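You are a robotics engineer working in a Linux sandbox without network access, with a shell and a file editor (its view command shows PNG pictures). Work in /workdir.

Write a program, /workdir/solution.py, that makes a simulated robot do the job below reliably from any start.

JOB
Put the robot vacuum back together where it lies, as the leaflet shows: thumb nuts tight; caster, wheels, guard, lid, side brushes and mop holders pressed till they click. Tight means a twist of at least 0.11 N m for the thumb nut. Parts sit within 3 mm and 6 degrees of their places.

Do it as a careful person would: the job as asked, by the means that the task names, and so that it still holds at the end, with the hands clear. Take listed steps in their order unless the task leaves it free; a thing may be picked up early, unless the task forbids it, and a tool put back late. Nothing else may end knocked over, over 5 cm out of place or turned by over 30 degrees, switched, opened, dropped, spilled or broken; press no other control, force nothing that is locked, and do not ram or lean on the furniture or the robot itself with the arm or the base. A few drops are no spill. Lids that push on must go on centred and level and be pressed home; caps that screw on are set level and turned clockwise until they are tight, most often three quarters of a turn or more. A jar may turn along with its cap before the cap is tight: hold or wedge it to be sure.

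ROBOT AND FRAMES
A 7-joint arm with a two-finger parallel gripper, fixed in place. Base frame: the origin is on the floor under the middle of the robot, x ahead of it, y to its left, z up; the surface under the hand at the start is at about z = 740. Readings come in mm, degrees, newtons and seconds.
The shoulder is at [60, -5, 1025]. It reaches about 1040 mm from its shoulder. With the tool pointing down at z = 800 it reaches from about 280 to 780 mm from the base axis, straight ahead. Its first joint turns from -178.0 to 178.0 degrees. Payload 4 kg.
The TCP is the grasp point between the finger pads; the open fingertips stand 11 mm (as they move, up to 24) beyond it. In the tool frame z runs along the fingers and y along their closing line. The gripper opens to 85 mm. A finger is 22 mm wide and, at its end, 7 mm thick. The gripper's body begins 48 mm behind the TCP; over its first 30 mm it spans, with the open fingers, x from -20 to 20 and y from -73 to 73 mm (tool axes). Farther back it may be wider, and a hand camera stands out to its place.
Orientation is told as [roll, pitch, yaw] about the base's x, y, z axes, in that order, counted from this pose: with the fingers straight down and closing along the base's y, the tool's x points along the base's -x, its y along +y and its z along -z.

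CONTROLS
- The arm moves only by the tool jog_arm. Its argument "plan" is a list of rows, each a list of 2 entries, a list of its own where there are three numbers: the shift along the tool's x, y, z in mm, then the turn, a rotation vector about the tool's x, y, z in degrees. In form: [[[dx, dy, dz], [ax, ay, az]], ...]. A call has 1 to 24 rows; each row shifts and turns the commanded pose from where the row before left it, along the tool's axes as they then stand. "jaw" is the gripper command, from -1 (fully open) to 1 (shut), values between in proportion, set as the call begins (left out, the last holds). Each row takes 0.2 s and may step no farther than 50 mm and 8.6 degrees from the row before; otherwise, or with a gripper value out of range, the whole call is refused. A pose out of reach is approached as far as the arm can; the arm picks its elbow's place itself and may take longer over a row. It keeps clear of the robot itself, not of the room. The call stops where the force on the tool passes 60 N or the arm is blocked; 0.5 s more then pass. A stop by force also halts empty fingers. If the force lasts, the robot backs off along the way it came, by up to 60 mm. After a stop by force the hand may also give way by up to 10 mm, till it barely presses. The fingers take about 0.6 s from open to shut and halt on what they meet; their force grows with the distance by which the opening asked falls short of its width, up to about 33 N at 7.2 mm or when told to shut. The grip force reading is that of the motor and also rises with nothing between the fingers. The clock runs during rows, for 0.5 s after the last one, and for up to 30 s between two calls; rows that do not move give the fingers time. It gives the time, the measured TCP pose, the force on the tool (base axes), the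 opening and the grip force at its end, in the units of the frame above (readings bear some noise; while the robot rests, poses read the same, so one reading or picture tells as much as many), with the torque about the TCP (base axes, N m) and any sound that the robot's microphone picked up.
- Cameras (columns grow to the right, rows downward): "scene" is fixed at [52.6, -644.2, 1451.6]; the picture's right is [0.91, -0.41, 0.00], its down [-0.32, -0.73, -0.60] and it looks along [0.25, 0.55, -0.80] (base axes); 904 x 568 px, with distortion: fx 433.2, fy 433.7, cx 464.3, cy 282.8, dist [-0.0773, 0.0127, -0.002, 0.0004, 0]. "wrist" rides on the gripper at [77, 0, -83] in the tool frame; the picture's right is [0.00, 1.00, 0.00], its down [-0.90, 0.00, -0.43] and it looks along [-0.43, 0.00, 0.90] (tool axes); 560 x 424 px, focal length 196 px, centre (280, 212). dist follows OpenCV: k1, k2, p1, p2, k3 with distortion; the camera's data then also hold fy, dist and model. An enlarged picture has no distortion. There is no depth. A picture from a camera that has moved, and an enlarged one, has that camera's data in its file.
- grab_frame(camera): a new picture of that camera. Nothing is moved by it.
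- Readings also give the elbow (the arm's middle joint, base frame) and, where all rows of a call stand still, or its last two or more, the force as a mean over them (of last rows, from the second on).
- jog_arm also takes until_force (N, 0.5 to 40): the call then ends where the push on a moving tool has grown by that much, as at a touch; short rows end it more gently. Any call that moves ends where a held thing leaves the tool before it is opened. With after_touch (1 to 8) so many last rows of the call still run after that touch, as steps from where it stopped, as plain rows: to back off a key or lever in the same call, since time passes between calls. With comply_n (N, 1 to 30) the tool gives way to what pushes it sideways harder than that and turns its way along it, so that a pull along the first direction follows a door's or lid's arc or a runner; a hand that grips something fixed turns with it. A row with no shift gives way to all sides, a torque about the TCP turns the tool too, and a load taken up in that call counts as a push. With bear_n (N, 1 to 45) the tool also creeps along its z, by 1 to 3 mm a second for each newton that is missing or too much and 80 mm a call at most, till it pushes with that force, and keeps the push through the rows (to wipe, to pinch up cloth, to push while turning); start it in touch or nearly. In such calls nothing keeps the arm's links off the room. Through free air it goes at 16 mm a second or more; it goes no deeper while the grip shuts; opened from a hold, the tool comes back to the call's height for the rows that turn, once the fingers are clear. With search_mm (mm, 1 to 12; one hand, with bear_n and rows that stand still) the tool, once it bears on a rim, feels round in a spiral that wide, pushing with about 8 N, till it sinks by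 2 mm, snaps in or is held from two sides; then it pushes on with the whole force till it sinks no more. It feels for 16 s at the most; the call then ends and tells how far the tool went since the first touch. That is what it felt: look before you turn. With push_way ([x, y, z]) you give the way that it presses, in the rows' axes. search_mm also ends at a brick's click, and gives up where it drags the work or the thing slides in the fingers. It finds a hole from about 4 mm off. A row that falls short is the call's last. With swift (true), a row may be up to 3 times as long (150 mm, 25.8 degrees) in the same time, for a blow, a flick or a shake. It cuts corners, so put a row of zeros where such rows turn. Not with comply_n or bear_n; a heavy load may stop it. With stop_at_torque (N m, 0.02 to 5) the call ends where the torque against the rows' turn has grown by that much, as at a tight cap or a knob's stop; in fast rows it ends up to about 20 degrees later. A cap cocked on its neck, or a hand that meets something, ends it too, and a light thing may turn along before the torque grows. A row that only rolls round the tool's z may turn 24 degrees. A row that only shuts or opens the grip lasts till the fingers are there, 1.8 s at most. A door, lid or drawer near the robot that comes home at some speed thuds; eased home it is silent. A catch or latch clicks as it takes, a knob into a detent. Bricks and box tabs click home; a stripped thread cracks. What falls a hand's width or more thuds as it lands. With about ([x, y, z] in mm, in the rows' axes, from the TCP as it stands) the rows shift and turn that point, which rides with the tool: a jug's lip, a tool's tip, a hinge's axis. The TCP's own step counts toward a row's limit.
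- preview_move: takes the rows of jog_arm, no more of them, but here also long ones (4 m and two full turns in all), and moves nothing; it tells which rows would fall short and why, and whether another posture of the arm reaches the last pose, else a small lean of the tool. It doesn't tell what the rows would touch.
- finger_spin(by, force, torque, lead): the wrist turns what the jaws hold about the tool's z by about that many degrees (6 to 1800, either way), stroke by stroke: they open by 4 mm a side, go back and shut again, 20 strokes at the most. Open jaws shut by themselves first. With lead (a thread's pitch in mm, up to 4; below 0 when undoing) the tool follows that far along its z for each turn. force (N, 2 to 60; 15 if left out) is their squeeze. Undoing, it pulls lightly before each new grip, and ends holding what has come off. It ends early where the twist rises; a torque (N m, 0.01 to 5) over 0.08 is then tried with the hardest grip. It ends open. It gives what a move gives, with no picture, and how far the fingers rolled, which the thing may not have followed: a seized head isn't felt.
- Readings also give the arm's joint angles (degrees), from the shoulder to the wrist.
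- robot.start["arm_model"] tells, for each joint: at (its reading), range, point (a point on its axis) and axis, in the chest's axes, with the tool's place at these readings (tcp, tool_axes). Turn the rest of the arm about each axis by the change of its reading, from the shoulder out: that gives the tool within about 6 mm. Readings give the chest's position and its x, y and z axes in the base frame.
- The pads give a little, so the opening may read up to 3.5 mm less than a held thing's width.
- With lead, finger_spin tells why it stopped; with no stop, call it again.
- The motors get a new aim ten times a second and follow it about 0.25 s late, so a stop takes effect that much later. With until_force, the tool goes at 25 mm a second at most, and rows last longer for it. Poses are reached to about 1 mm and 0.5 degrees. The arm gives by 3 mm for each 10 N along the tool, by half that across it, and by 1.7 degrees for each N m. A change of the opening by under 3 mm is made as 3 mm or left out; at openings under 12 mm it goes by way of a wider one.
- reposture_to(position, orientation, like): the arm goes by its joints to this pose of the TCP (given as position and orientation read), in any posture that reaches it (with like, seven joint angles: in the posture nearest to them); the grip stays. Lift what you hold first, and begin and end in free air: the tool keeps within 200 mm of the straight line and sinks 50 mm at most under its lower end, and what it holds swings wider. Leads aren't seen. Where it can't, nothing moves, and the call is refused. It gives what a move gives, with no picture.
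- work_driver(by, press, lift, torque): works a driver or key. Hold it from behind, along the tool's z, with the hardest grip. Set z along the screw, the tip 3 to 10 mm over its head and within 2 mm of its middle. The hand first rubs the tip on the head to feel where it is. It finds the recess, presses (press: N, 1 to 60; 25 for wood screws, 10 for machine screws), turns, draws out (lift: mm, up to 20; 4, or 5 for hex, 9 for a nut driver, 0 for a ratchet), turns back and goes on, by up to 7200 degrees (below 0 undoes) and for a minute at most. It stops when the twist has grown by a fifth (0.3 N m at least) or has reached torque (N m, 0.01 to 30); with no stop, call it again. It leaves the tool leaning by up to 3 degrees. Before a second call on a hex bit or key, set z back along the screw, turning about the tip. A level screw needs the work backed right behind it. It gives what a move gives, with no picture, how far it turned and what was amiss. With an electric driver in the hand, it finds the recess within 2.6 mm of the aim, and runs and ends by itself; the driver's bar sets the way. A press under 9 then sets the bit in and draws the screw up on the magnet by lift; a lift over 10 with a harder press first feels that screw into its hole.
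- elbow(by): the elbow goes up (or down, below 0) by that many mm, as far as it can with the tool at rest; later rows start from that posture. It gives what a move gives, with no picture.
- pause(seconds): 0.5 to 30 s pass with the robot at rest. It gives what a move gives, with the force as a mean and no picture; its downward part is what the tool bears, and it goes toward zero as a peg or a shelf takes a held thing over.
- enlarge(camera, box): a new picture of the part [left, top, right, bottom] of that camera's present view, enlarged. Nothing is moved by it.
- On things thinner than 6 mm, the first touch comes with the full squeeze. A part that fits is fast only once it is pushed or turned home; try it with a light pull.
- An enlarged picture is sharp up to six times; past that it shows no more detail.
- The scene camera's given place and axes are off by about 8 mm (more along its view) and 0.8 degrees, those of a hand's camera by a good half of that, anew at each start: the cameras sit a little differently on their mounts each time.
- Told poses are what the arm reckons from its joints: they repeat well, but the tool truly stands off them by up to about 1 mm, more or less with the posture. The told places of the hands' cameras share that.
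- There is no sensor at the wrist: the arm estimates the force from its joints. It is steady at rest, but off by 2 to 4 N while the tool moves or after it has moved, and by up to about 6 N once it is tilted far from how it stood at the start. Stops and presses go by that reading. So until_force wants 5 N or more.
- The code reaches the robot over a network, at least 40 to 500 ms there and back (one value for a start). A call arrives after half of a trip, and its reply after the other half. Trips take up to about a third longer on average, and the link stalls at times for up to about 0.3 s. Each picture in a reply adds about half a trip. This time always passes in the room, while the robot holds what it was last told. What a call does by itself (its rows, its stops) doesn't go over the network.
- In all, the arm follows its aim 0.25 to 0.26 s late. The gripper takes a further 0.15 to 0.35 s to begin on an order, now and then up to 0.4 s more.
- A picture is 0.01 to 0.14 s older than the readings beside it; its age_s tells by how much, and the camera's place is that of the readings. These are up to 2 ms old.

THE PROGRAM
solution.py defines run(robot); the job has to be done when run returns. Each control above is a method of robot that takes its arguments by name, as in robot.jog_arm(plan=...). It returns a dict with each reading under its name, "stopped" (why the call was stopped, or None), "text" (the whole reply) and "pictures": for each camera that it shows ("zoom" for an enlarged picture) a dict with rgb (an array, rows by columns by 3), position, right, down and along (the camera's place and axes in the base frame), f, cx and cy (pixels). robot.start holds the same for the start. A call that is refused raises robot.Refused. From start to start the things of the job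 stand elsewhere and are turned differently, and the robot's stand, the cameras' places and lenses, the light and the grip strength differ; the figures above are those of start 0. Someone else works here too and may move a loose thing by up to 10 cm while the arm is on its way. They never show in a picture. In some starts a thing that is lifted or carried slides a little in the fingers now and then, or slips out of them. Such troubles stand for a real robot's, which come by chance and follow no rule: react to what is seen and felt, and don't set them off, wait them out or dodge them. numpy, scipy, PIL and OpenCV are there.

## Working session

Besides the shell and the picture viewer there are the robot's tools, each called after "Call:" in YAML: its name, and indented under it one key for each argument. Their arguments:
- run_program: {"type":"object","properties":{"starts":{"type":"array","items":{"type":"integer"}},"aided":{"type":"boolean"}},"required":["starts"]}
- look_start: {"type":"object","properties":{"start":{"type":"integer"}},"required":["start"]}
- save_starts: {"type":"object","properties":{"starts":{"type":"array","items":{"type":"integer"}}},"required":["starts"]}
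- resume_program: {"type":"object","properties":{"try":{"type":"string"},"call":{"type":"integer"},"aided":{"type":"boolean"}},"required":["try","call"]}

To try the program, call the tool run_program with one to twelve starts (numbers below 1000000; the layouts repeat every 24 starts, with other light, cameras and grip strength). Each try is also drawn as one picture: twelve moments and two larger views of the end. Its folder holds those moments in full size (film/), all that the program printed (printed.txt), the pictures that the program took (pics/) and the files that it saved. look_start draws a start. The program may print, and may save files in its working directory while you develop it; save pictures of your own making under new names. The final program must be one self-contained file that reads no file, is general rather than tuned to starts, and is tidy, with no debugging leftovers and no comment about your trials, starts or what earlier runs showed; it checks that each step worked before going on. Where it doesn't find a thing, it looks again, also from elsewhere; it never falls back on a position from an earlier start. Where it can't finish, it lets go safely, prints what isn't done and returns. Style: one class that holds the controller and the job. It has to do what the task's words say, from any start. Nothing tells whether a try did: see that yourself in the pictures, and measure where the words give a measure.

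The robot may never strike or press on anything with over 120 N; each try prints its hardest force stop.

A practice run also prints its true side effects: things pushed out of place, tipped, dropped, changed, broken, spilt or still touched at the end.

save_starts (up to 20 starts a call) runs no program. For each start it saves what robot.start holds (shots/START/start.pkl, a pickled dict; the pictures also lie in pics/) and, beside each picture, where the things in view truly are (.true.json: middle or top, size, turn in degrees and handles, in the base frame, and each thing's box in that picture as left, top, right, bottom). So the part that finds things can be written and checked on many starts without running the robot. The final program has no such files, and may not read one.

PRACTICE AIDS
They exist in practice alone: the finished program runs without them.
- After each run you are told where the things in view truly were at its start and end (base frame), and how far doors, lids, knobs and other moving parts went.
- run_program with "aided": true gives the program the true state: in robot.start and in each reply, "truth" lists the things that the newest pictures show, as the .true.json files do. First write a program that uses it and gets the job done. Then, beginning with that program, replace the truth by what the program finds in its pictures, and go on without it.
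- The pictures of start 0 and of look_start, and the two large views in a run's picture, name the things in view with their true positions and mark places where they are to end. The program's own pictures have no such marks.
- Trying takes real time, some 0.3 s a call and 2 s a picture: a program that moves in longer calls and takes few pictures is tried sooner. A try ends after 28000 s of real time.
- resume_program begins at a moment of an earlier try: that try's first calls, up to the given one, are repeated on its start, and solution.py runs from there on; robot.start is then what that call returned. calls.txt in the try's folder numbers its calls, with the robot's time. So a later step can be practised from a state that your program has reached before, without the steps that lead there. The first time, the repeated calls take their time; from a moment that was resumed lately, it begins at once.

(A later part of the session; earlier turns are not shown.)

```bash
cd /workdir/dev; wc -l p*.py runner.py tracer.py replay.py; cat p1_geom.py
```

```text
  321 p1_geom.py
  207 p2_things.py
  242 p3_sight.py
   72 p4_plan.py
  566 p5_job.py
   40 runner.py
   28 tracer.py
   25 replay.py
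 1501 total
"""Reassembles the robot vacuum in the order of its leaflet.

Every thing is a small model of boxes and rods. Colours in the wrist camera say roughly where
a thing is, its edges say exactly where. The same fit calibrates the camera on the vacuum,
measures how a part sits in the fingers and checks it in its seat.
Lengths are mm, angles degrees, poses 4x4 matrices in the base frame unless said otherwise.
"""
from itertools import islice, product
from types import SimpleNamespace as Record

import cv2
import numpy as np
from scipy.spatial.transform import Rotation

EYE = np.eye(3)
UP = EYE[2]
BOTH = (1, -1)
CORNERS = np.array([(x, y, z) for x in BOTH for y in BOTH for z in BOTH])
RING = np.array([(np.cos(angle), np.sin(angle), z) for angle in np.arange(12) * np.pi / 6 for z in BOTH])


# ---------------------------------------------------------------- poses

def turn(axis, degrees):
    return cv2.Rodrigues(np.radians(degrees) * np.asarray(axis, float))[0]


def rotvec(rotation):
    return Rotation.from_matrix(rotation).as_rotvec(degrees=True)


def pose(position=(0, 0, 0), rotation=EYE):
    frame = np.eye(4)
    frame[:3, :3], frame[:3, 3] = rotation, position
    return frame


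def flat(x, y, z, yaw=0.0):
    return pose((x, y, z), turn(UP, yaw))


def inverse(frame):
    return pose(-frame[:3, :3].T @ frame[:3, 3], frame[:3, :3].T)


def apply(frame, points):
    return np.asarray(points, float) @ frame[:3, :3].T + frame[:3, 3]


def shifted(frame, offset):
    return pose(frame[:3, 3] + offset, frame[:3, :3])


def nudged(frame, step):
    """The frame shifted by step[:3] and turned about its own origin by step[3:]."""
    return pose(frame[:3, 3] + step[:3], turn(step[3:], 1.0) @ frame[:3, :3])


def difference(frame, origin):
    """The step that nudges origin onto frame."""
    return np.r_[frame[:3, 3] - origin[:3, 3], rotvec(frame[:3, :3] @ origin[:3, :3].T)]


def heading(vector):
    return np.degrees(np.arctan2(vector[1], vector[0]))


def wrap(angle, period=360.0):
    return (angle + period / 2) % period - period / 2


def unit(vectors):
    return vectors / np.maximum(np.linalg.norm(vectors, axis=-1, keepdims=True), 1e-9)


def norm(vector):
    return float(np.linalg.norm(vector))


# ---------------------------------------------------------------- shapes

def box(size, foot, colour, at=(0, 0), bevel=0.0, hole=None, yaw=0.0, base=np.eye(4)):
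    """A box standing at height foot over base; hole is the length and width of a shaft through it."""
    return Record(round=False, half=np.array(size) / 2, frame=base @ flat(*at, foot + size[2] / 2, yaw),
                  colour=colour, bevel=bevel, hole=None if hole is None else np.array(hole) / 2)


def rod(diameter, length, foot, colour, at=(0, 0), bevel=0.0, hole=None, axis=EYE):
    """A cylinder standing at height foot, then turned about its middle by axis."""
    solid = box((diameter, diameter, length), foot, colour, at, bevel, hole and (hole, hole))
    solid.round, solid.frame = True, solid.frame @ pose(rotation=axis)
    return solid


def spread(length):
    """Evenly spaced stations between -1 and 1 for an edge of this length."""
    count = max(2, int(round(length / 2.5)))
    return (np.arange(count) + 0.5) / count * 2 - 1


def edge_rows(points, tangent, first, second, bevel=0.0):
    """Edge samples: core point, tangent, the normals of the two faces, the bevel's radius."""
    columns = np.broadcast_arrays(points - bevel * (first + second), tangent, first, second)
    return np.c_[np.hstack(columns), np.full(len(points), bevel)]


def outline(half, height, rounded=False, top=1, wall=0, bevel=0.0):
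    """Edge samples round a level rectangle or circle; wall is 1 outside, -1 in a hole, 0 for paint."""
    if rounded:
        angle = spread(2 * np.pi * half[0]) * np.pi
        out = np.c_[np.cos(angle), np.sin(angle), 0 * angle]
        points = out * half[0]
    else:
        sides = [(sign * EYE[k], EYE[1 - k] * half[1 - k] * 0.94, half[k]) for k in (0, 1) for sign in (1, -1)]
        runs = [np.outer(spread(2 * norm(along)), along) + normal * far for normal, along, far in sides]
        out = np.vstack([np.tile(side[0], (len(run), 1)) for side, run in zip(sides, runs)])
        points = np.vstack(runs)
    return edge_rows(points + height * UP, np.cross(UP, out), top * UP, wall * out if wall else top * UP, bevel)


def moved_edges(frame, rows):
    turned = (rows[:, :12].reshape(-1, 4, 3) @ frame[:3, :3].T).reshape(-1, 12)
    turned[:, :3] += frame[:3, 3]
    return np.c_[turned, rows[:, 12]]


def paint(size, height, at=(0, 0), yaw=0.0):
    """Edge samples of a level mark: a rectangle, or a disc where size is one number."""
    rounded = np.isscalar(size)
    return moved_edges(flat(*at, 0, yaw), outline(np.broadcast_to(size, 2) / 2, height, rounded))


def ball_edges(radius, height):
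    """Edge samples that lie on a ball's outline from wherever it is seen."""
    tangents = unit(np.array([way for way in np.ndindex(3, 3, 3) if way != (1, 1, 1)]) - 1.0)
    tangents = np.vstack([tangents @ turn((1, 2, 3), degrees) for degrees in (0, 8)])
    return edge_rows(np.tile(height * UP, (len(tangents), 1)), tangents, 0 * UP, 0 * UP, radius)


def solid_edges(solid):
    half, rows = solid.half, []
    for top in (1, -1):
        rows.append(outline(half, top * half[2], solid.round, top, 1, solid.bevel))
        if solid.hole is not None:
            rows.append(outline(solid.hole, top * half[2], solid.round, top, -1))
    upright = np.outer(spread(2 * half[2]) * 0.85, half * UP)
    for sign in (1, -1):
        if solid.round:
            rows.append(edge_rows(upright, sign * UP, 0 * UP, 0 * UP, half[0]))
        else:
            rows += [edge_rows(upright + half * (sign, other, 0), UP, sign * EYE[0], other * EYE[1], solid.bevel)
                     for other in (1, -1)]
    return moved_edges(solid.frame, np.vstack(rows))


def shape(solids, rough=(), marks=()):
    """A model: solids with true edges, rough solids that only give colour and hide things, marks."""
    edges = [solid_edges(solid) for solid in solids] + list(marks) + [np.zeros((0, 13))]
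    solids = [*solids, *rough]
    hull = np.vstack([apply(solid.frame, solid.half * (RING if solid.round else CORNERS)) for solid in solids])
    middle = (hull.min(0) + hull.max(0)) / 2
    return Record(solids=solids, edges=np.vstack(edges), hull=hull, middle=middle,
                  radius=1.04 * np.linalg.norm(hull - middle, axis=1).max())


def span(half, rounded, origin, rays):
    """Where rays enter and leave a box or an upright cylinder that is centred on zero."""
    safe = np.where(np.abs(rays) < 1e-9, 1e-9, rays)
    one, two = (-half - origin) / safe, (half - origin) / safe
    near, far = np.maximum.reduce(list(np.minimum(one, two).T)), np.minimum.reduce(list(np.maximum(one, two).T))
    if rounded:
        a = np.maximum(safe[:, 0] ** 2 + safe[:, 1] ** 2, 1e-12)
        b = (origin[:2] * safe[:, :2]).sum(1)
        square = b * b - a * (origin[:2] @ origin[:2] - half[0] ** 2)
        root = np.sqrt(np.maximum(square, 0))
        near = np.where(square > 0, np.maximum(near, (-b - root) / a), np.inf)
        far = np.minimum(far, (-b + root) / a)
    return near, far


def cast(things, origin, rays, grow=0.0):
    """Distance and colour at which each ray first meets one of the (shape, pose) things."""
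    depth, colour = np.full(len(rays), np.inf), np.full(len(rays), -1)
    for model, frame in things:
        line = apply(frame, model.middle) - origin
        chosen = np.flatnonzero(line @ line - (rays @ line) ** 2 < (model.radius + 2 * abs(grow)) ** 2)
        for solid in model.solids if len(chosen) else ():
            place = frame @ solid.frame
            start, way = (origin - place[:3, 3]) @ place[:3, :3], rays[chosen] @ place[:3, :3]
            near, far = span(solid.half + grow, solid.round, start, way)
            if solid.hole is not None:
                enter, leave = span(np.r_[np.maximum(solid.hole - grow, 0), 1e4], solid.round, start, way)
                near = np.where((enter < near) & (near < leave), leave, near)
            hit = (near < far) & (near > 0) & (near < depth[chosen])
            depth[chosen[hit]], colour[chosen[hit]] = near[hit], solid.colour
    return depth, colour


def clearance(things, points, enough=80.0):
    """Distance from each point to the nearest of the (shape, pose) things, up to enough."""
    best = np.full(len(points), enough)
    for model, frame in things:
        chosen = np.flatnonzero(np.linalg.norm(points - apply(frame, model.middle), axis=1) < model.radius + enough)
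        for solid in model.solids if len(chosen) else ():
            local = np.abs(apply(inverse(frame @ solid.frame), points[chosen]))
            if solid.round:
                local = np.c_[np.hypot(local[:, 0], local[:, 1]), np.zeros(len(local)), local[:, 2]]
            gap = local - solid.half
            outside = np.linalg.norm(np.maximum(gap, 0), axis=1) + np.minimum(gap.max(1), 0)
            if solid.hole is not None:
                outside = np.maximum(outside, (solid.hole - local[:, :2]).min(1))
            best[chosen] = np.minimum(best[chosen], outside)
    return best


# ---------------------------------------------------------------- edges in pictures

def project(view, points):
    local = (points - view.frame[:3, 3]) @ view.frame[:3, :3]
    return view.centre + view.f * local[..., :2] / np.maximum(local[..., 2:], 1.0)


def rays_through(view, pixels):
    return unit(np.c_[(pixels - view.centre) / view.f, np.ones(len(pixels))]) @ view.frame[:3, :3].T


def in_picture(view, pixels, margin=0.0):
    return ((pixels > margin) & (pixels < np.array(view.rgb.shape[1::-1]) - margin)).all(-1)


def visible_edges(view, model, frame, others=()):
    """The model's edge points that the view can see, their tangents, and which are on the outline."""
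    rows = moved_edges(frame, model.edges)
    core, tangent, first, second, bevel = np.split(rows, [3, 6, 9, 12], axis=1)
    eye = view.frame[:3, 3]
    sight = unit(eye - core)
    facing = np.c_[(first * sight).sum(1), (second * sight).sum(1)]
    limb = ~first.any(1)
    rim = limb | (facing.min(1) < 0.08)
    across = unit(np.cross(tangent, sight))
    across *= np.where(limb, 1, np.sign((across * (first + second)).sum(1)))[:, None]
    points = core + bevel * np.where(rim[:, None], across, unit(first + second))
    keep = (limb | (facing.max(1) > 0.08)) & (np.abs((tangent * sight).sum(1)) < 0.95)
    keep &= in_picture(view, project(view, points), 4)
    points, tangent, rim = points[keep], tangent[keep], rim[keep]
    distance, rays = np.linalg.norm(points - eye, axis=1), unit(points - eye)
    keep = cast([(model, frame)], eye, rays, -0.5)[0] > distance - 1.5
    keep &= cast(others, eye, rays, 1.0)[0] > distance - 2.5
    return points[keep], tangent[keep], rim[keep]


def match_edges(view, points, tangent, reach):
    """For each edge point, the best change of colour within reach mm across it in the picture."""
    pixels = project(view, points)
    along = unit(project(view, points + tangent) - pixels)
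    normal = along[:, ::-1] * (1, -1)
    scale = view.f / ((points - view.frame[:3, 3]) @ view.frame[:3, 2])
    limit = np.maximum(reach * scale, 2.0)
    steps = np.arange(-int(limit.max()) - 2, int(limit.max()) + 3)
    profile = 0
    for slide in (-2, 0, 2):
        grid = (pixels + slide * along - 0.5)[:, None] + steps[None, :, None] * normal[:, None]
        profile += cv2.remap(view.smooth, grid.astype(np.float32), None, cv2.INTER_LINEAR, borderMode=cv2.BORDER_REPLICATE)
    slope = np.linalg.norm(profile[:, 2:] - profile[:, :-2], axis=2) / 3
    before, middle, after = slope[:, :-2], slope[:, 1:-1], slope[:, 2:]
    contrast = middle / (profile[:, 2:-2].mean(2) / 3 + 25)
    offsets = steps[2:-2] / limit[:, None]
    merit = np.where((middle >= before) & (middle > after) & (np.abs(offsets) <= 1),
                     np.sqrt(contrast) * np.exp(-offsets ** 2), 0)
    best = (np.arange(len(points)), merit.argmax(1))
    bend = np.minimum(before[best] - 2 * middle[best] + after[best], -1e-6)
    offset = steps[2:-2][best[1]] + np.clip(0.5 * (before[best] - after[best]) / bend, -0.5, 0.5)
    weight = np.where(merit[best] > 0, np.clip(contrast[best] / 0.12 - 0.3, 0, 1), 0)
    return Record(points=points, normal=normal, scale=scale, weight=weight,
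                  level=(pixels * normal).sum(1) + offset)


def edge_misses(view, match, points=None):
    """How far, in mm, the model's edge points lie from the edges found for them."""
    pixels = project(view, match.points if points is None else points)
    return ((pixels * match.normal).sum(1) - match.level) / match.scale


def robust_step(miss, slope, weight, reach, prior, drift):
    """The least-squares step for linearised misses that pays little heed to the stray ones."""
    step = np.zeros(len(drift))
    for _ in range(5):
        trust = weight / (1 + ((miss + slope @ step) / (0.35 * reach)) ** 2) ** 2 / 0.8 ** 2
        step = -np.linalg.solve(slope.T * trust @ slope + prior, slope.T * trust @ miss + prior @ drift)
    return step


def fit(views, model, frame, doubt, others=(), reaches=(3.0, 2.0, 1.2, 0.7, 0.5), axes=EYE):
    """Refines a pose on the edges in the views; doubt holds its six errors along and about axes.

    Returns the pose and the share of the model's outline that lies on an edge in the pictures.
    """
    guess, support = frame, 0.0
    basis = np.kron(np.eye(2), axes)
    prior = basis / np.square(doubt) @ basis.T
    for reach in reaches:
        seen = [(view, visible_edges(view, model, frame, [*others, *view.hand])) for view in views]
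        seen = [(view, match_edges(view, points, tangent, reach), rim)
                for view, (points, tangent, rim) in seen if len(points) > 5]
        if not seen:
            return guess, 0.0
        local = [apply(inverse(frame), match.points) for _, match, _ in seen]
        weight = np.concatenate([match.weight * np.where(rim, 1, 0.6) for _, match, rim in seen])

        def misses(trial):
            return np.concatenate([edge_misses(view, match, apply(trial, points))
                                   for (view, match, _), points in zip(seen, local)])

        miss = misses(frame)
        slope = np.array([misses(nudged(frame, step)) - miss for step in 0.01 * np.eye(6)]).T / 0.01
        step = robust_step(miss, slope, weight, reach, prior, difference(frame, guess))
        frame = nudged(frame, step)
        counts = np.concatenate([np.where(rim, 1, 0.3) for _, _, rim in seen])
        near = np.abs(miss + slope @ step) < np.concatenate([0.3 + 0.5 / match.scale for _, match, _ in seen])
        support = float((counts * near * np.concatenate([m.weight > 0.15 for _, m, _ in seen])).sum() / counts.sum())
    return frame, support
```

```bash
cd /workdir/dev; cat p2_things.py
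```

```text
from p1_geom import *  #DEV


# ---------------------------------------------------------------- the things of the job

WOOD, DARK, LIGHT, RED, YELLOW, GREEN, TEAL, SKY, BLUE, PURPLE, STEEL, MIXED, UNSEEN = range(13)
CLICK, THREAD = "click", "thread"
ALONG_X, ALONG_Y = turn(EYE[1], 90), turn(EYE[0], 90)
DECK_HEIGHT = 66.0

# The vacuum's frame lies in the middle of its deck, with x toward the caster.
STUDS = [(80, 51 * side) for side in BOTH]
BRUSH_PEGS = [(96, 106 * side) for side in BOTH]
MOP_PEGS = [(-87, 93 * side) for side in BOTH]
WHEEL_BAYS = [(0, 127 * side) for side in BOTH]
POCKETS = [((31, 31), (132, 0)), ((39, 77), (80, 0)), ((27, 71), (-58, 0)), ((57, 99), (-109, 0)),
           *[((89, 37), at) for at in WHEEL_BAYS]]
SENSORS = [((x, y * side), yaw * side) for x, y, yaw in ((137.6, 58.4, 23), (60.8, 136.5, 66), (-131.8, 70.1, 152))
           for side in BOTH]
VACUUM = shape(
    [],
    [rod(330, DECK_HEIGHT - 0.5, -DECK_HEIGHT, LIGHT), *[rod(6, 14, 0, MIXED, at) for at in STUDS],
     *[rod(10, 9, 0, MIXED, at) for at in BRUSH_PEGS + MOP_PEGS],
     *[box((*size, 0.2), -0.4, DARK, at) for size, at in [*POCKETS, ((54, 138), (0, 0))]],
     *[rod(32, 0.2, -0.4, YELLOW, at) for at in BRUSH_PEGS], *[rod(40, 0.2, -0.4, TEAL, at) for at in MOP_PEGS]],
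    [*[paint(size, 0, at) for size, at in POCKETS], paint((74.7, 187.2), 0),
     *[paint(31.9, 0.3, at) for at in BRUSH_PEGS], *[paint(39.8, 0.3, at) for at in MOP_PEGS],
     *[paint((6.6, 15.6), 0.3, at, yaw) for at, yaw in SENSORS]])

# The leaflet's frame lies in the middle of its front foot, with x toward the wall.
LEAFLET_FACE = pose(rotation=turn(EYE[1], -60)) @ pose((152, 0, 0))
LEAFLET = shape([], [box((304, 427, 1), -1, LIGHT, base=LEAFLET_FACE), box((304, 427, 1), 0, MIXED, (152, 0)),
                     box((304, 427, 1), -1, MIXED, base=flat(304, 0, 0, 180) @ LEAFLET_FACE)],
                [moved_edges(LEAFLET_FACE, paint((304, 427), 0))])
WALL = shape([], [box((100, 3000, 1200), 0, MIXED, (50, 0))])


def grip(width, height, floor, yaw=90, at=(0, 0), seats=True):
    """Where the pads may hold a part: closing along yaw (None: any), with no fingertip under floor."""
    return Record(width=width, point=np.r_[at, height], floor=floor, yaw=yaw, seats=seats)


def kind(name, model, grips, seats, level, entry, top, period=180, yaw=90, rolls=(0,), fastening=None, straddle=0.0,
         soft=False):
    """A sort of part. Its frame lies in the middle of its underside, with x along its length.

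    Seated, that frame lies at one of the seats, at the height level over the deck and turned by yaw;
    entry is the height at which it first meets the vacuum. It looks the same after a turn by period
    (0: round), and may lie rolled about its x by any of rolls. The fingertips, opened to straddle,
    push it home at its own height top.
    """
    main = max((solid for solid in model.solids if solid.colour != MIXED), key=lambda solid: solid.half.prod())
    return Record(name=name, model=model, grips=grips, seats=seats, level=level, entry=entry, top=top, period=period,
                  yaw=yaw, rolls=rolls, fastening=fastening, straddle=straddle, soft=soft, colour=main.colour)


def arm_of_brush(size, foot, colour, radius, bevel=0.0):
    return [box(size, foot, colour, turn(UP, yaw)[:2, 0] * radius, bevel, yaw=yaw) for yaw in (0, 120, 240)]


KINDS = [
    kind("water cartridge",
         shape([box((70.1, 26.1, 32.1), 0, SKY, bevel=1.6)], [rod(14, 1, 32, MIXED)], [paint(13.8, 32.8)]),
         [grip(26, 24, 2), grip(70, 24, 2, 0)], [(-58, 0)], -22, 0, 32, rolls=(0, 90, 180)),
    kind("ball caster",
         shape([box((30.1, 30.1, 30.1), 0, LIGHT, bevel=1.6)], [rod(21, 6, 30, STEEL), rod(14, 4, 36, STEEL)],
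               [ball_edges(12, 29)]),
         [grip(30, 21, 2), grip(30, 21, 2, 0)], [(132, 0)], -20, 0, 41, 90, rolls=(0, 90), fastening=CLICK),
    kind("battery pack",
         shape([box((76.1, 38.1, 30.1), 0, BLUE, bevel=1.6)], [box((54.5, 20.7, 0.3), 30, LIGHT)],
               [paint((54.5, 20.7), 30.2)]),
         [grip(38, 21, 2), grip(76, 21, 2, 0, seats=False)], [(80, 0)], -31, 0, 30, rolls=(0, 90, 180)),
    kind("battery cover",
         shape([box((126.1, 49.6, 3.3), 0, DARK), box((40, 11.9, 12), 3.3, DARK, bevel=1.6)], [],
               [paint(7.7, 3.3, (51.1 * side, 0)) for side in BOTH]),
         [grip(12, 11, 4.5), grip(40, 11, 4.5, 0)], [(80, 0)], 0, 14, 15),
    kind("thumb nut",
         shape([rod(22.3, 12.1, 0, MIXED, hole=6.5)], [rod(22, 0.4, 11.8, YELLOW, hole=6.5)]),
         [grip(22.5, 8, 1.5, None)], STUDS, 3.5, 14, 12.3, 0, rolls=(0, 90), fastening=THREAD),
    kind("brush roller",
         shape([box((12, 27.6, 22.3), 0, YELLOW, (75.9 * side, 0), 1) for side in BOTH],
               [rod(25, 138, 14 - 69, RED, axis=ALONG_X)]),
         [grip(26, 13, 2)], [(0, 0)], -26.5, -4, 27),
    kind("roller guard",
         shape([box((186.1, 73.5, 4), 0, DARK, hole=(142, 38.7)),
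                *[box((36.1, 9.1, 12), 4, MIXED, (0, 24.5 * side), 1.6) for side in BOTH]]),
         [grip(58, 11.5, 5.2), *[grip(36, 11.5, 5.2, 0, (0, 24.5 * side), False) for side in BOTH]],
         [(0, 0)], -4, 0, 16, fastening=CLICK, straddle=42),
    kind("dust cassette",
         shape([box((98, 56, 40.1), 0, PURPLE, bevel=0.8, hole=(75.3, 43.8))], [box((76, 44, 10), 0, MIXED)]),
         [grip(56, 30, 2), *[grip(11.4, 30, 14, 0, (43.3 * side, 0), False) for side in BOTH]],
         [(-109, 0)], -40, 0, 40, straddle=44),
    kind("foam filter",
         shape([box((74.2, 42.2, 12.1), 0, DARK, bevel=1.8)]),
         [grip(42, 11, 1.5), grip(74, 9, 1.5, 0, seats=False)], [(-109, 0)], -30, 0, 12, soft=True),
    kind("pleated filter",
         shape([box((74.1, 42.1, 14.2), 0, GREEN, bevel=1.8)], [box((66, 34, 0.4), 14, LIGHT)],
               [paint((66.1, 34.1), 14.3)]),
         [grip(42, 12, 1.5), grip(74, 9, 1.5, 0, seats=False)], [(-109, 0)], -18, 0, 14, rolls=(0, 180)),
    kind("cassette lid",
         shape([box((97.9, 55.9, 3), 3, PURPLE), box((39.6, 12.1, 11.7), 6, PURPLE, bevel=1.6)],
               [box((74, 42, 3), 0, PURPLE)]),
         [grip(12, 13.5, 7.2), grip(40, 13.5, 7.2, 0)], [(-109, 0)], -3, 0, 18, fastening=CLICK),
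    kind("side brush",
         shape([rod(26.2, 12.8, 0, YELLOW), *arm_of_brush((9.2, 5.7, 2.9), 0.9, YELLOW, 17.5, 0.8)],
               [rod(22, 2.1, 12.8, YELLOW), *arm_of_brush((16, 4, 2), 1, DARK, 31)], [paint(22, 14.9)]),
         [grip(26, 11, 5, None)], BRUSH_PEGS, 0, 9, 15.2, 120, fastening=CLICK),
    kind("drive wheel",
         shape([box((88.1, 36.2, 30), 0, DARK, bevel=1.6), rod(59.8, 19, 32.2 - 9.5, DARK, axis=ALONG_Y),
                rod(38.2, 20.5, 32.2 - 10.25, LIGHT, axis=ALONG_Y)]),
         [grip(20.4, 41, 31), grip(60, 33, 31, 0, seats=False)], WHEEL_BAYS, -30, 0, 62, yaw=0, rolls=(0, 90),
         fastening=CLICK),
    kind("mop holder",
         shape([rod(72.4, 3.3, 0, TEAL), rod(24.1, 11.9, 3.3, TEAL, bevel=0.9)]),
         [grip(24, 11, 4.5, None)], MOP_PEGS, 1.5, 9, 15.6, 0, fastening=CLICK),
    kind("mop pad",
         shape([rod(58.3, 13.5, 0, LIGHT, bevel=0.4, hole=25.4)]),
         [grip(58, 8.5, 1.5, None)], MOP_PEGS, 4.5, 17, 13.7, 0, straddle=36),
]


# ---------------------------------------------------------------- the arm and its hand

FLIP = np.diag([1.0, -1.0, -1.0])
OPEN = 85.0


def pointing(side, lean=0.0):
    """Tool axes with the camera toward the heading side and the fingers leaning that way from straight down."""
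    return turn(UP, side) @ turn(EYE[1], -lean) @ FLIP


def fingertip(opening):
    """How far the fingertips stand beyond the TCP; they swing on links as the hand opens."""
    return np.sqrt(57.15 ** 2 - (opening / 2 - 5.5) ** 2) - 32.9


def hand_shape(opening):
    """What of the hand hides things from its camera, in the tool frame."""
    tip, inner = fingertip(opening), opening / 2
    return shape([], [box((76, 90, 40), -100, UNSEEN), *[
        box((width, thick, tall), tip - back - tall, UNSEEN, (0, side * (inner + gap + thick / 2)))
        for width, thick, tall, back, gap in ((22, 7.5, 38, 0, 0), (22, 16, 26, 13, 0), (40, 76 - inner, 70, 33, -3))
        for side in BOTH]])


def hand_balls(opening):
    """Balls (x, y, z, radius) in the tool frame that cover the hand and the wrist."""
    tip, inner = fingertip(opening), opening / 2
    balls = [(x, side * (inner + out), tip - back, radius) for side in BOTH
             for x, out, back, radius in ((-8, 3.5, 3.5, 3.5), (0, 3.5, 3.5, 3.5), (8, 3.5, 3.5, 3.5), (-6, 5, 13, 6),
                                          (6, 5, 13, 6), (-4, 8, 25, 9), (4, 8, 25, 9), (-6, 11, 42, 14), (6, 11, 42, 14))]
    balls += [(0, y, -66, 22) for y in (-52, -20, 20, 52)] + [(0, 0, z, 46) for z in range(-112, -330, -35)]
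    return np.array(balls + [(84, 0, -98, 27), (62, 28, -165, 32), (62, -28, -165, 32), (-46, 0, -125, 24)])


def arm_sizes(start):
    model = start["arm_model"]
    joints = np.array(model["point"]) + start["chest position"]
    return Record(shoulder=np.r_[joints[0, :2], joints[1, 2]], upper=norm(joints[3] - joints[1]),
                  fore=norm(joints[5] - joints[3]), hand=norm(np.array(model["tcp"]) - model["point"][5]))


def posture(arm, tool, least_lift=5.0):
    """Joint angles with the elbow straight up, or None where the pose is not comfortably reached."""
    line = tool[:3, 3] - arm.hand * tool[:3, 2] - arm.shoulder
    reach = norm(line)
    if not 240 < reach < arm.upper + arm.fore - 7 or norm(line[:2]) < 150:
        return None
    lift = np.degrees(np.arccos(line[2] / reach) - np.arccos(
        (arm.upper ** 2 + reach ** 2 - arm.fore ** 2) / (2 * arm.upper * reach)))
    elbow = np.degrees(np.arccos((reach ** 2 - arm.upper ** 2 - arm.fore ** 2) / (2 * arm.upper * arm.fore)))
    wrist = (turn(UP, heading(line)) @ turn(EYE[1], lift + elbow)).T @ tool[:3, :3]
    roll, bend = -heading(wrist[:, 2]), np.degrees(np.arccos(np.clip(wrist[2, 2], -1, 1)))
    spin = wrap(180 - heading(wrist[2, :2] * (-1, 1)))
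    if lift < least_lift or abs(roll) > 110 or not 10 < bend < 112 or abs(spin) > 160:
        return None
    return np.array([heading(line), lift, 0, elbow, roll, bend, spin])


def around_shoulder(arm, tool):
    """A pose as bearing, radius, height, lean (two angles) and twist, all seen from the shoulder."""
    line = tool[:3, 3] - arm.shoulder
    axes = turn(UP, -heading(line)) @ tool[:3, :3]
    lean = unit(np.cross(-UP, axes[:, 2])) * np.degrees(np.arccos(np.clip(-axes[2, 2], -1, 1)))
    return np.r_[heading(line), norm(line[:2]), line[2], lean[:2], heading(turn(-lean, 1.0) @ axes[:, 0])]


def from_shoulder(arm, numbers):
    bearing = turn(UP, numbers[0])
    return pose(arm.shoulder + bearing @ (numbers[1], 0, numbers[2]),
                bearing @ turn(np.r_[numbers[3:5], 0], 1.0) @ pointing(numbers[5]))


def swing(arm, start, goal):
    """Poses from start to goal round the shoulder, twisting the way that the last joint allows."""
    first, last = around_shoulder(arm, start), around_shoulder(arm, goal)
    change = last - first
    travel = norm(np.r_[np.radians(change[0]) * max(first[1], last[1]), change[1:3]])
    count = int(max(travel / 44, norm(np.r_[change[3:5], abs(change[0]) + abs(change[5])]) / 7.5)) + 1
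    return [from_shoulder(arm, first + change * (k + 1) / count) for k in range(count)]


def straight(start, goal, stride=48.0):
    change = difference(goal, start)
    count = int(max(norm(change[:3]) / stride, norm(change[3:]) / 8.3)) + 1
    return [nudged(start, change * (k + 1) / count) for k in range(count)]
```

```bash
cd /workdir/dev; cat p3_sight.py
```

```text
from p2_things import *  #DEV


# ---------------------------------------------------------------- colours in pictures

HUES = ((10, RED), (44, WOOD), (75, YELLOW), (160, GREEN), (194, TEAL), (212, SKY), (243, BLUE), (310, PURPLE),
        (361, RED))
DECK_TINT = np.array([0.95, 1.0, 1.07])


def colours(smooth, balance):
    """Each pixel's colour class; balance holds the gains that make grey things grey."""
    rgb = cv2.GaussianBlur(smooth, (0, 0), 0.6) * balance.astype(np.float32)
    hue, saturation, value = cv2.split(cv2.cvtColor(rgb, cv2.COLOR_RGB2HSV))
    limits, names = np.array(HUES).T
    classes = names[np.searchsorted(limits, hue)]
    green, blue = rgb[..., 1], rgb[..., 2]
    classes[(classes == WOOD) & (hue > 31) & (green - blue > 0.32 * (green + blue + 6))] = YELLOW
    grey = saturation * value < 0.24 * value + 4
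    classes[grey] = np.where(value > 105, LIGHT, DARK)[grey]
    return classes.astype(np.uint8)


def make_view(picture, lens, balance):
    """A picture with its camera's pose, corrected by the calibration lens (a pose in the camera's axes)."""
    axes = np.c_[picture["right"], picture["down"], picture["along"]]
    told = pose(picture["position"], Rotation.from_matrix(axes).as_matrix())
    rgb = np.asarray(picture["rgb"])
    smooth = cv2.GaussianBlur(rgb.astype(np.float32), (0, 0), 0.8)
    return Record(rgb=rgb, smooth=smooth, classes=colours(smooth, balance), told=told, frame=told @ lens,
                  f=picture["f"], centre=np.array([picture["cx"], picture["cy"]]), hand=[])


def sample(view, image, points, outside=UNSEEN):
    """What an image of the view's size holds at these points of the room."""
    pixels = project(view, points)
    seen = in_picture(view, pixels)
    column, row = np.moveaxis(np.where(seen[..., None], pixels, 0).astype(int), -1, 0)
    return np.where(seen.reshape(seen.shape + (1,) * (image.ndim - 2)), image[row, column], outside)


def on_plane(view, pixels, height):
    rays = rays_through(view, np.reshape(pixels, (-1, 2)))
    return view.frame[:3, 3] + rays * ((height - view.frame[2, 3]) / np.minimum(rays[:, 2], -0.02))[:, None]


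def sketch(view, point, cell, known=()):
    """A coarse copy of the view with cells of about that many mm at point; known things are blanked as MIXED.

    Its mask cut holds what the hand hides and the picture's border.
    """
    eye = view.frame[:3, 3]
    scale = view.f / ((point - eye) @ view.frame[:3, 2])
    stride = max(1, int(round(cell * scale)))
    classes = view.classes[stride // 2::stride, stride // 2::stride].copy()
    coarse = Record(classes=classes, rgb=classes, frame=view.frame, f=view.f / stride, cell=stride / scale,
                    centre=(view.centre - stride // 2 - 0.5) / stride + 0.5)
    coarse.pixels = np.indices(classes.shape)[::-1].reshape(2, -1).T + 0.5
    coarse.rays = rays_through(coarse, coarse.pixels)
    coarse.cut = blank_out(coarse, view.hand) | ~in_picture(coarse, coarse.pixels, 1).reshape(classes.shape)
    blank_out(coarse, known)
    return coarse


def blank_out(coarse, things):
    hidden = (cast(things, coarse.frame[:3, 3], coarse.rays, 3.0)[1] >= 0).reshape(coarse.classes.shape)
    coarse.classes[hidden] = MIXED
    return hidden


def overlap(coarse, model, frame, search):
    """Slides a thing's picture by up to search mm to where it explains most of a sketch.

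    Returns its pose there, the area that it explains, and that area as a share of its own.
    """
    middle = apply(frame, model.middle)
    outline_pixels = project(coarse, apply(frame, model.hull))
    rim, reach = int(7 / coarse.cell) + 2, int(search / coarse.cell) + 1
    size = np.array(coarse.classes.shape[::-1])
    low = np.clip(outline_pixels.min(0), -size, size).astype(int) - rim
    columns, rows = np.clip(outline_pixels.max(0), 0, 2 * size).astype(int) + rim - low
    pixels = np.indices((rows, columns))[::-1].reshape(2, -1).T + low + 0.5
    drawn = cast([(model, frame)], coarse.frame[:3, 3], rays_through(coarse, pixels))[1].reshape(rows, columns)
    areas = {colour: np.count_nonzero(drawn == colour) for colour in set(np.unique(drawn)) - {-1, MIXED}}
    if not areas:
        return frame, 0.0, 0.0
    weights = {colour: min(np.sqrt(max(areas.values()) / area), 3) for colour, area in areas.items()}
    seen = cv2.warpAffine(coarse.classes, np.c_[np.eye(2), reach - low], (int(columns + 2 * reach), int(rows + 2 * reach)),
                          flags=cv2.INTER_NEAREST, borderValue=UNSEEN)
    inner, outer = (cv2.dilate(np.uint8(drawn >= 0), np.ones((2 * k + 1, 2 * k + 1), np.uint8)) for k in (1, rim))
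    bare, blank = seen == WOOD, seen == MIXED
    layers = [(-0.5 * ~(bare | blank), outer - inner)]
    for colour, weight in weights.items():
        worths = (0, -0.4, 1) if colour == STEEL else (0, -1, -0.4)
        layers.append((np.select([seen == colour, blank, bare], [1, *worths[:2]], worths[2]), weight * (drawn == colour)))
    gain = sum(cv2.matchTemplate(np.float32(worth), np.float32(mask), cv2.TM_CCORR) for worth, mask in layers)
    row, column = np.unravel_index(cv2.GaussianBlur(gain, (0, 0), 0.7).argmax(), gain.shape)
    moved = on_plane(coarse, project(coarse, middle) + (column - reach, row - reach), middle[2])[0]
    shown = max(1 - blank[row:row + rows, column:column + columns][drawn >= 0].mean(), 0.6)
    share = float(gain[row, column] / sum(weights[colour] * area for colour, area in areas.items()) / shown)
    return shifted(frame, moved - middle), share * shown * sum(areas.values()) * coarse.cell ** 2, share


def best_overlap(coarse, model, frames, search, step):
    """The best of these poses after sliding, refined in its turn about the vertical within step degrees."""
    best = max((overlap(coarse, model, frame, search) for frame in frames), key=lambda result: result[2])
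    for part in (0.5, 0.25) if best[2] > 0.1 else ():
        turns = [nudged(best[0], np.r_[0, 0, 0, 0, 0, side * part * step]) for side in ((0, 1, -1) if step else (0,))]
        best = max((overlap(coarse, model, frame, search * part) for frame in turns), key=lambda result: result[2])
    return best


def resting(model, rotation, point):
    """The pose in which the model lies on the level of point with its middle over it."""
    return pose(point - np.r_[(rotation @ model.middle)[:2], (model.hull @ rotation[2]).min()], rotation)


def calibrate(views, frame, deck):
    """The lens correction and the vacuum's pose that best explain the views, given the felt height of its deck."""
    seen = []
    for view in views:
        shown = best_overlap(sketch(view, frame[:3, 3], 2), VACUUM, [frame], 25, 3)[0]
        shown, support = fit([view], VACUUM, shown, (8, 8, 8, 0.7, 0.7, 2), (), (5, 4, 3, 2, 1.2, 0.7, 0.5))
        if support > 0.65:
            match = match_edges(view, *visible_edges(view, VACUUM, shown, view.hand)[:2], 0.6)
            seen.append((view, match, apply(inverse(shown), match.points)))
    if len(seen) < 4:
        raise RuntimeError("the vacuum's edges are not clear in the pictures")

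    def misses(numbers):
        for (view, _, _), slip in zip(seen, numbers[10:].reshape(-1, 6)):
            view.frame = nudged(view.told @ nudged(np.eye(4), numbers[:6]), slip)
        return np.concatenate([edge_misses(view, match, apply(flat(*numbers[6:10]), local))
                               for view, match, local in seen])

    numbers = first = np.r_[np.zeros(6), frame[:2, 3], deck or frame[2, 3], heading(frame[:3, 0]), np.zeros(6 * len(seen))]
    doubt = np.r_[6, 6, 6, 0.6, 0.6, 0.6, 20, 20, 0.1 if deck else 20, 5, np.tile([0.3] * 3 + [0.04] * 3, len(seen))]
    weight = np.concatenate([match.weight for _, match, _ in seen])
    for reach in (50, 10, 2, 0.8):
        miss = misses(numbers)
        slope = np.array([misses(numbers + step) - miss for step in 0.01 * np.eye(len(numbers))]).T / 0.01
        numbers = numbers + robust_step(miss, slope, weight, reach, np.diag(doubt ** -2.0), numbers - first)
    for view in views:
        view.frame = view.told
    return nudged(np.eye(4), numbers[:6]), flat(*numbers[6:10])


DEBUG = lambda *a: None  #DEV
def ways_to_lie(sort):
    """The rotations in which a kind of part may rest, and the step between their turns."""
    for roll in sort.rolls:
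        period = 360 if roll % 180 else sort.period
        step = 0 if period == 0 else 10 if sort.model.radius > 60 else 15
        yield [turn(UP, yaw) @ turn(EYE[0], roll) for yaw in range(0, period or 1, step or 1)], step


def fit_lying(view, sort, frame, others):
    """The exact pose of a part that rests on a level surface, and how well the edges bear it out."""
    spin = 5.0 if sort.period or frame[2, 2] < 0.5 else 0.01
    return fit([view], sort.model, frame, (4, 4, 0.2, 0.05, 0.05, spin), others, (4.0, 2.5, 1.5, 0.8, 0.5))


def fit_held(view, sort, frame):
    """The pose of a part in the fingers, which may have slid or pivoted there, and how well the edges bear it out."""
    axes, twist = view.tool[:3, :3], 1.0 if sort.period or frame[2, 2] < 0.5 else 0.3
    best = fit([view], sort.model, frame, (1.2, 0.8, 0.4, 0.4, 0.7, twist), (), (2.5, 1.5, 0.8, 0.5), axes)
    bar = best[1] + 0.08
    pad = apply(view.tool, (0, 0, 15))
    for slide, pivot in product((0, 3, 6, 10), (0, 7, -7, 18, -18)) if bar < 1 else ():
        guess = pose(pad - slide * UP, turn(axes[:, 1], pivot)) @ pose(-pad) @ frame
        trial = fit([view], sort.model, guess, (1.5, 0.8, 2, 0.8, 4, twist), (), (3.0, 1.8, 1.0, 0.5), axes)
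        merit = trial[1] - 0.002 * abs(pivot)
        if merit > bar:
            best, bar = trial, merit
    return best


def hidden(view, model, frame, others):
    """Whether the hand or other things hide much of a part."""
    eye = view.frame[:3, 3]
    lines = apply(frame, 0.7 * model.hull + 0.3 * model.middle) - eye
    return np.mean(cast([*others, *view.hand], eye, unit(lines), 3.0)[0] < np.linalg.norm(lines, axis=1)) > 0.25


def patches(coarse, colour):
    """The middles of the patches of one colour that are big enough for a part and not cut off."""
    square = np.ones((3, 3), np.uint8)
    filled = np.uint8(coarse.classes == colour)
    if colour in (DARK, LIGHT):
        filled = cv2.morphologyEx(np.uint8(~np.isin(coarse.classes, (WOOD, MIXED))), cv2.MORPH_OPEN, square)
    regions = cv2.connectedComponents(filled)[1]
    whole = ~np.isin(regions, [0, *np.unique(regions[cv2.dilate(np.uint8(coarse.cut), square) > 0])])
    mask = np.uint8(whole & (coarse.classes == colour))
    mask = cv2.morphologyEx(mask, cv2.MORPH_OPEN if colour == DARK else cv2.MORPH_CLOSE, square)
    _, _, stats, middles = cv2.connectedComponentsWithStats(mask)
    areas = stats[1:, cv2.CC_STAT_AREA] * coarse.cell ** 2
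    return [middles[k + 1] + 0.5 for k in np.argsort(-areas) if (80 if colour == YELLOW else 200) < areas[k] < 25000]


def recognise(view, coarse, colour, point, others):
    """The part of that main colour which lies at point, or None."""
    best = None
    for sort in (sort for sort in KINDS if sort.colour == colour):
        for rotations, step in ways_to_lie(sort):
            frames = [resting(sort.model, rotation, point) for rotation in rotations]
            frame, area, share = best_overlap(coarse, sort.model, frames, 0.5 * sort.model.radius + 8, step)
            if share > 0.35:
                frame, support = fit_lying(view, sort, frame, others)
                DEBUG(sort, frame, area, share, support)  #DEV
                merit = np.sqrt(area) * share * (support + 0.1) * (1 if frame[2, 2] > 0.5 else 0.85)
                if support > 0.35 and share + support > 1.15 and (best is None or merit > best.merit):
                    best = Record(kind=sort, frame=frame, merit=merit, trust=share + support)
    return best


def table_outline(views, centre):
    """The corners of the wooden top on which centre lies, as far as 900 mm from it."""
    steps = 5.0 * np.arange(-180, 181)
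    grid = np.stack([*np.meshgrid(steps, steps), np.zeros((361, 361))], -1)
    radius = np.linalg.norm(grid, axis=-1)

    def wood(frame):
        votes = []
        for view in views:
            mask = sample(view, view.classes, apply(frame, grid)) == WOOD
            shade = sample(view, view.smooth[..., 1], apply(frame, grid))
            usual = np.median(shade[mask & (radius < 480)]) if (mask & (radius < 480)).any() else 0
            votes.append(np.select([mask & (shade > 1.6 * usual), mask & (shade > 0.6 * usual)], [-1, 1]))
        mask = np.uint8(np.sum(votes, 0) > 0)
        return cv2.morphologyEx(mask, cv2.MORPH_OPEN, cv2.getStructuringElement(cv2.MORPH_ELLIPSE, (9, 9)))

    frame = flat(*centre, cv2.minAreaRect(cv2.findNonZero(wood(pose(centre)) * (radius < 560)))[2])
    mask = wood(frame)
    (left, right), (low, high) = (steps[profile > 0.5 * profile.max()][[0, -1]] for profile in (mask.sum(0), mask.sum(1)))
    return apply(frame, [(left, low, 0), (right, low, 0), (right, high, 0), (left, high, 0)])[:, :2]


def inside(corners, points):
    """How far inside a convex outline the points lie, in plan."""
    sides = unit(np.roll(corners, -1, 0) - corners)
    offsets = np.asarray(points)[..., None, :2] - corners
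    return (sides[:, 0] * offsets[..., 1] - sides[:, 1] * offsets[..., 0]).min(-1)
```

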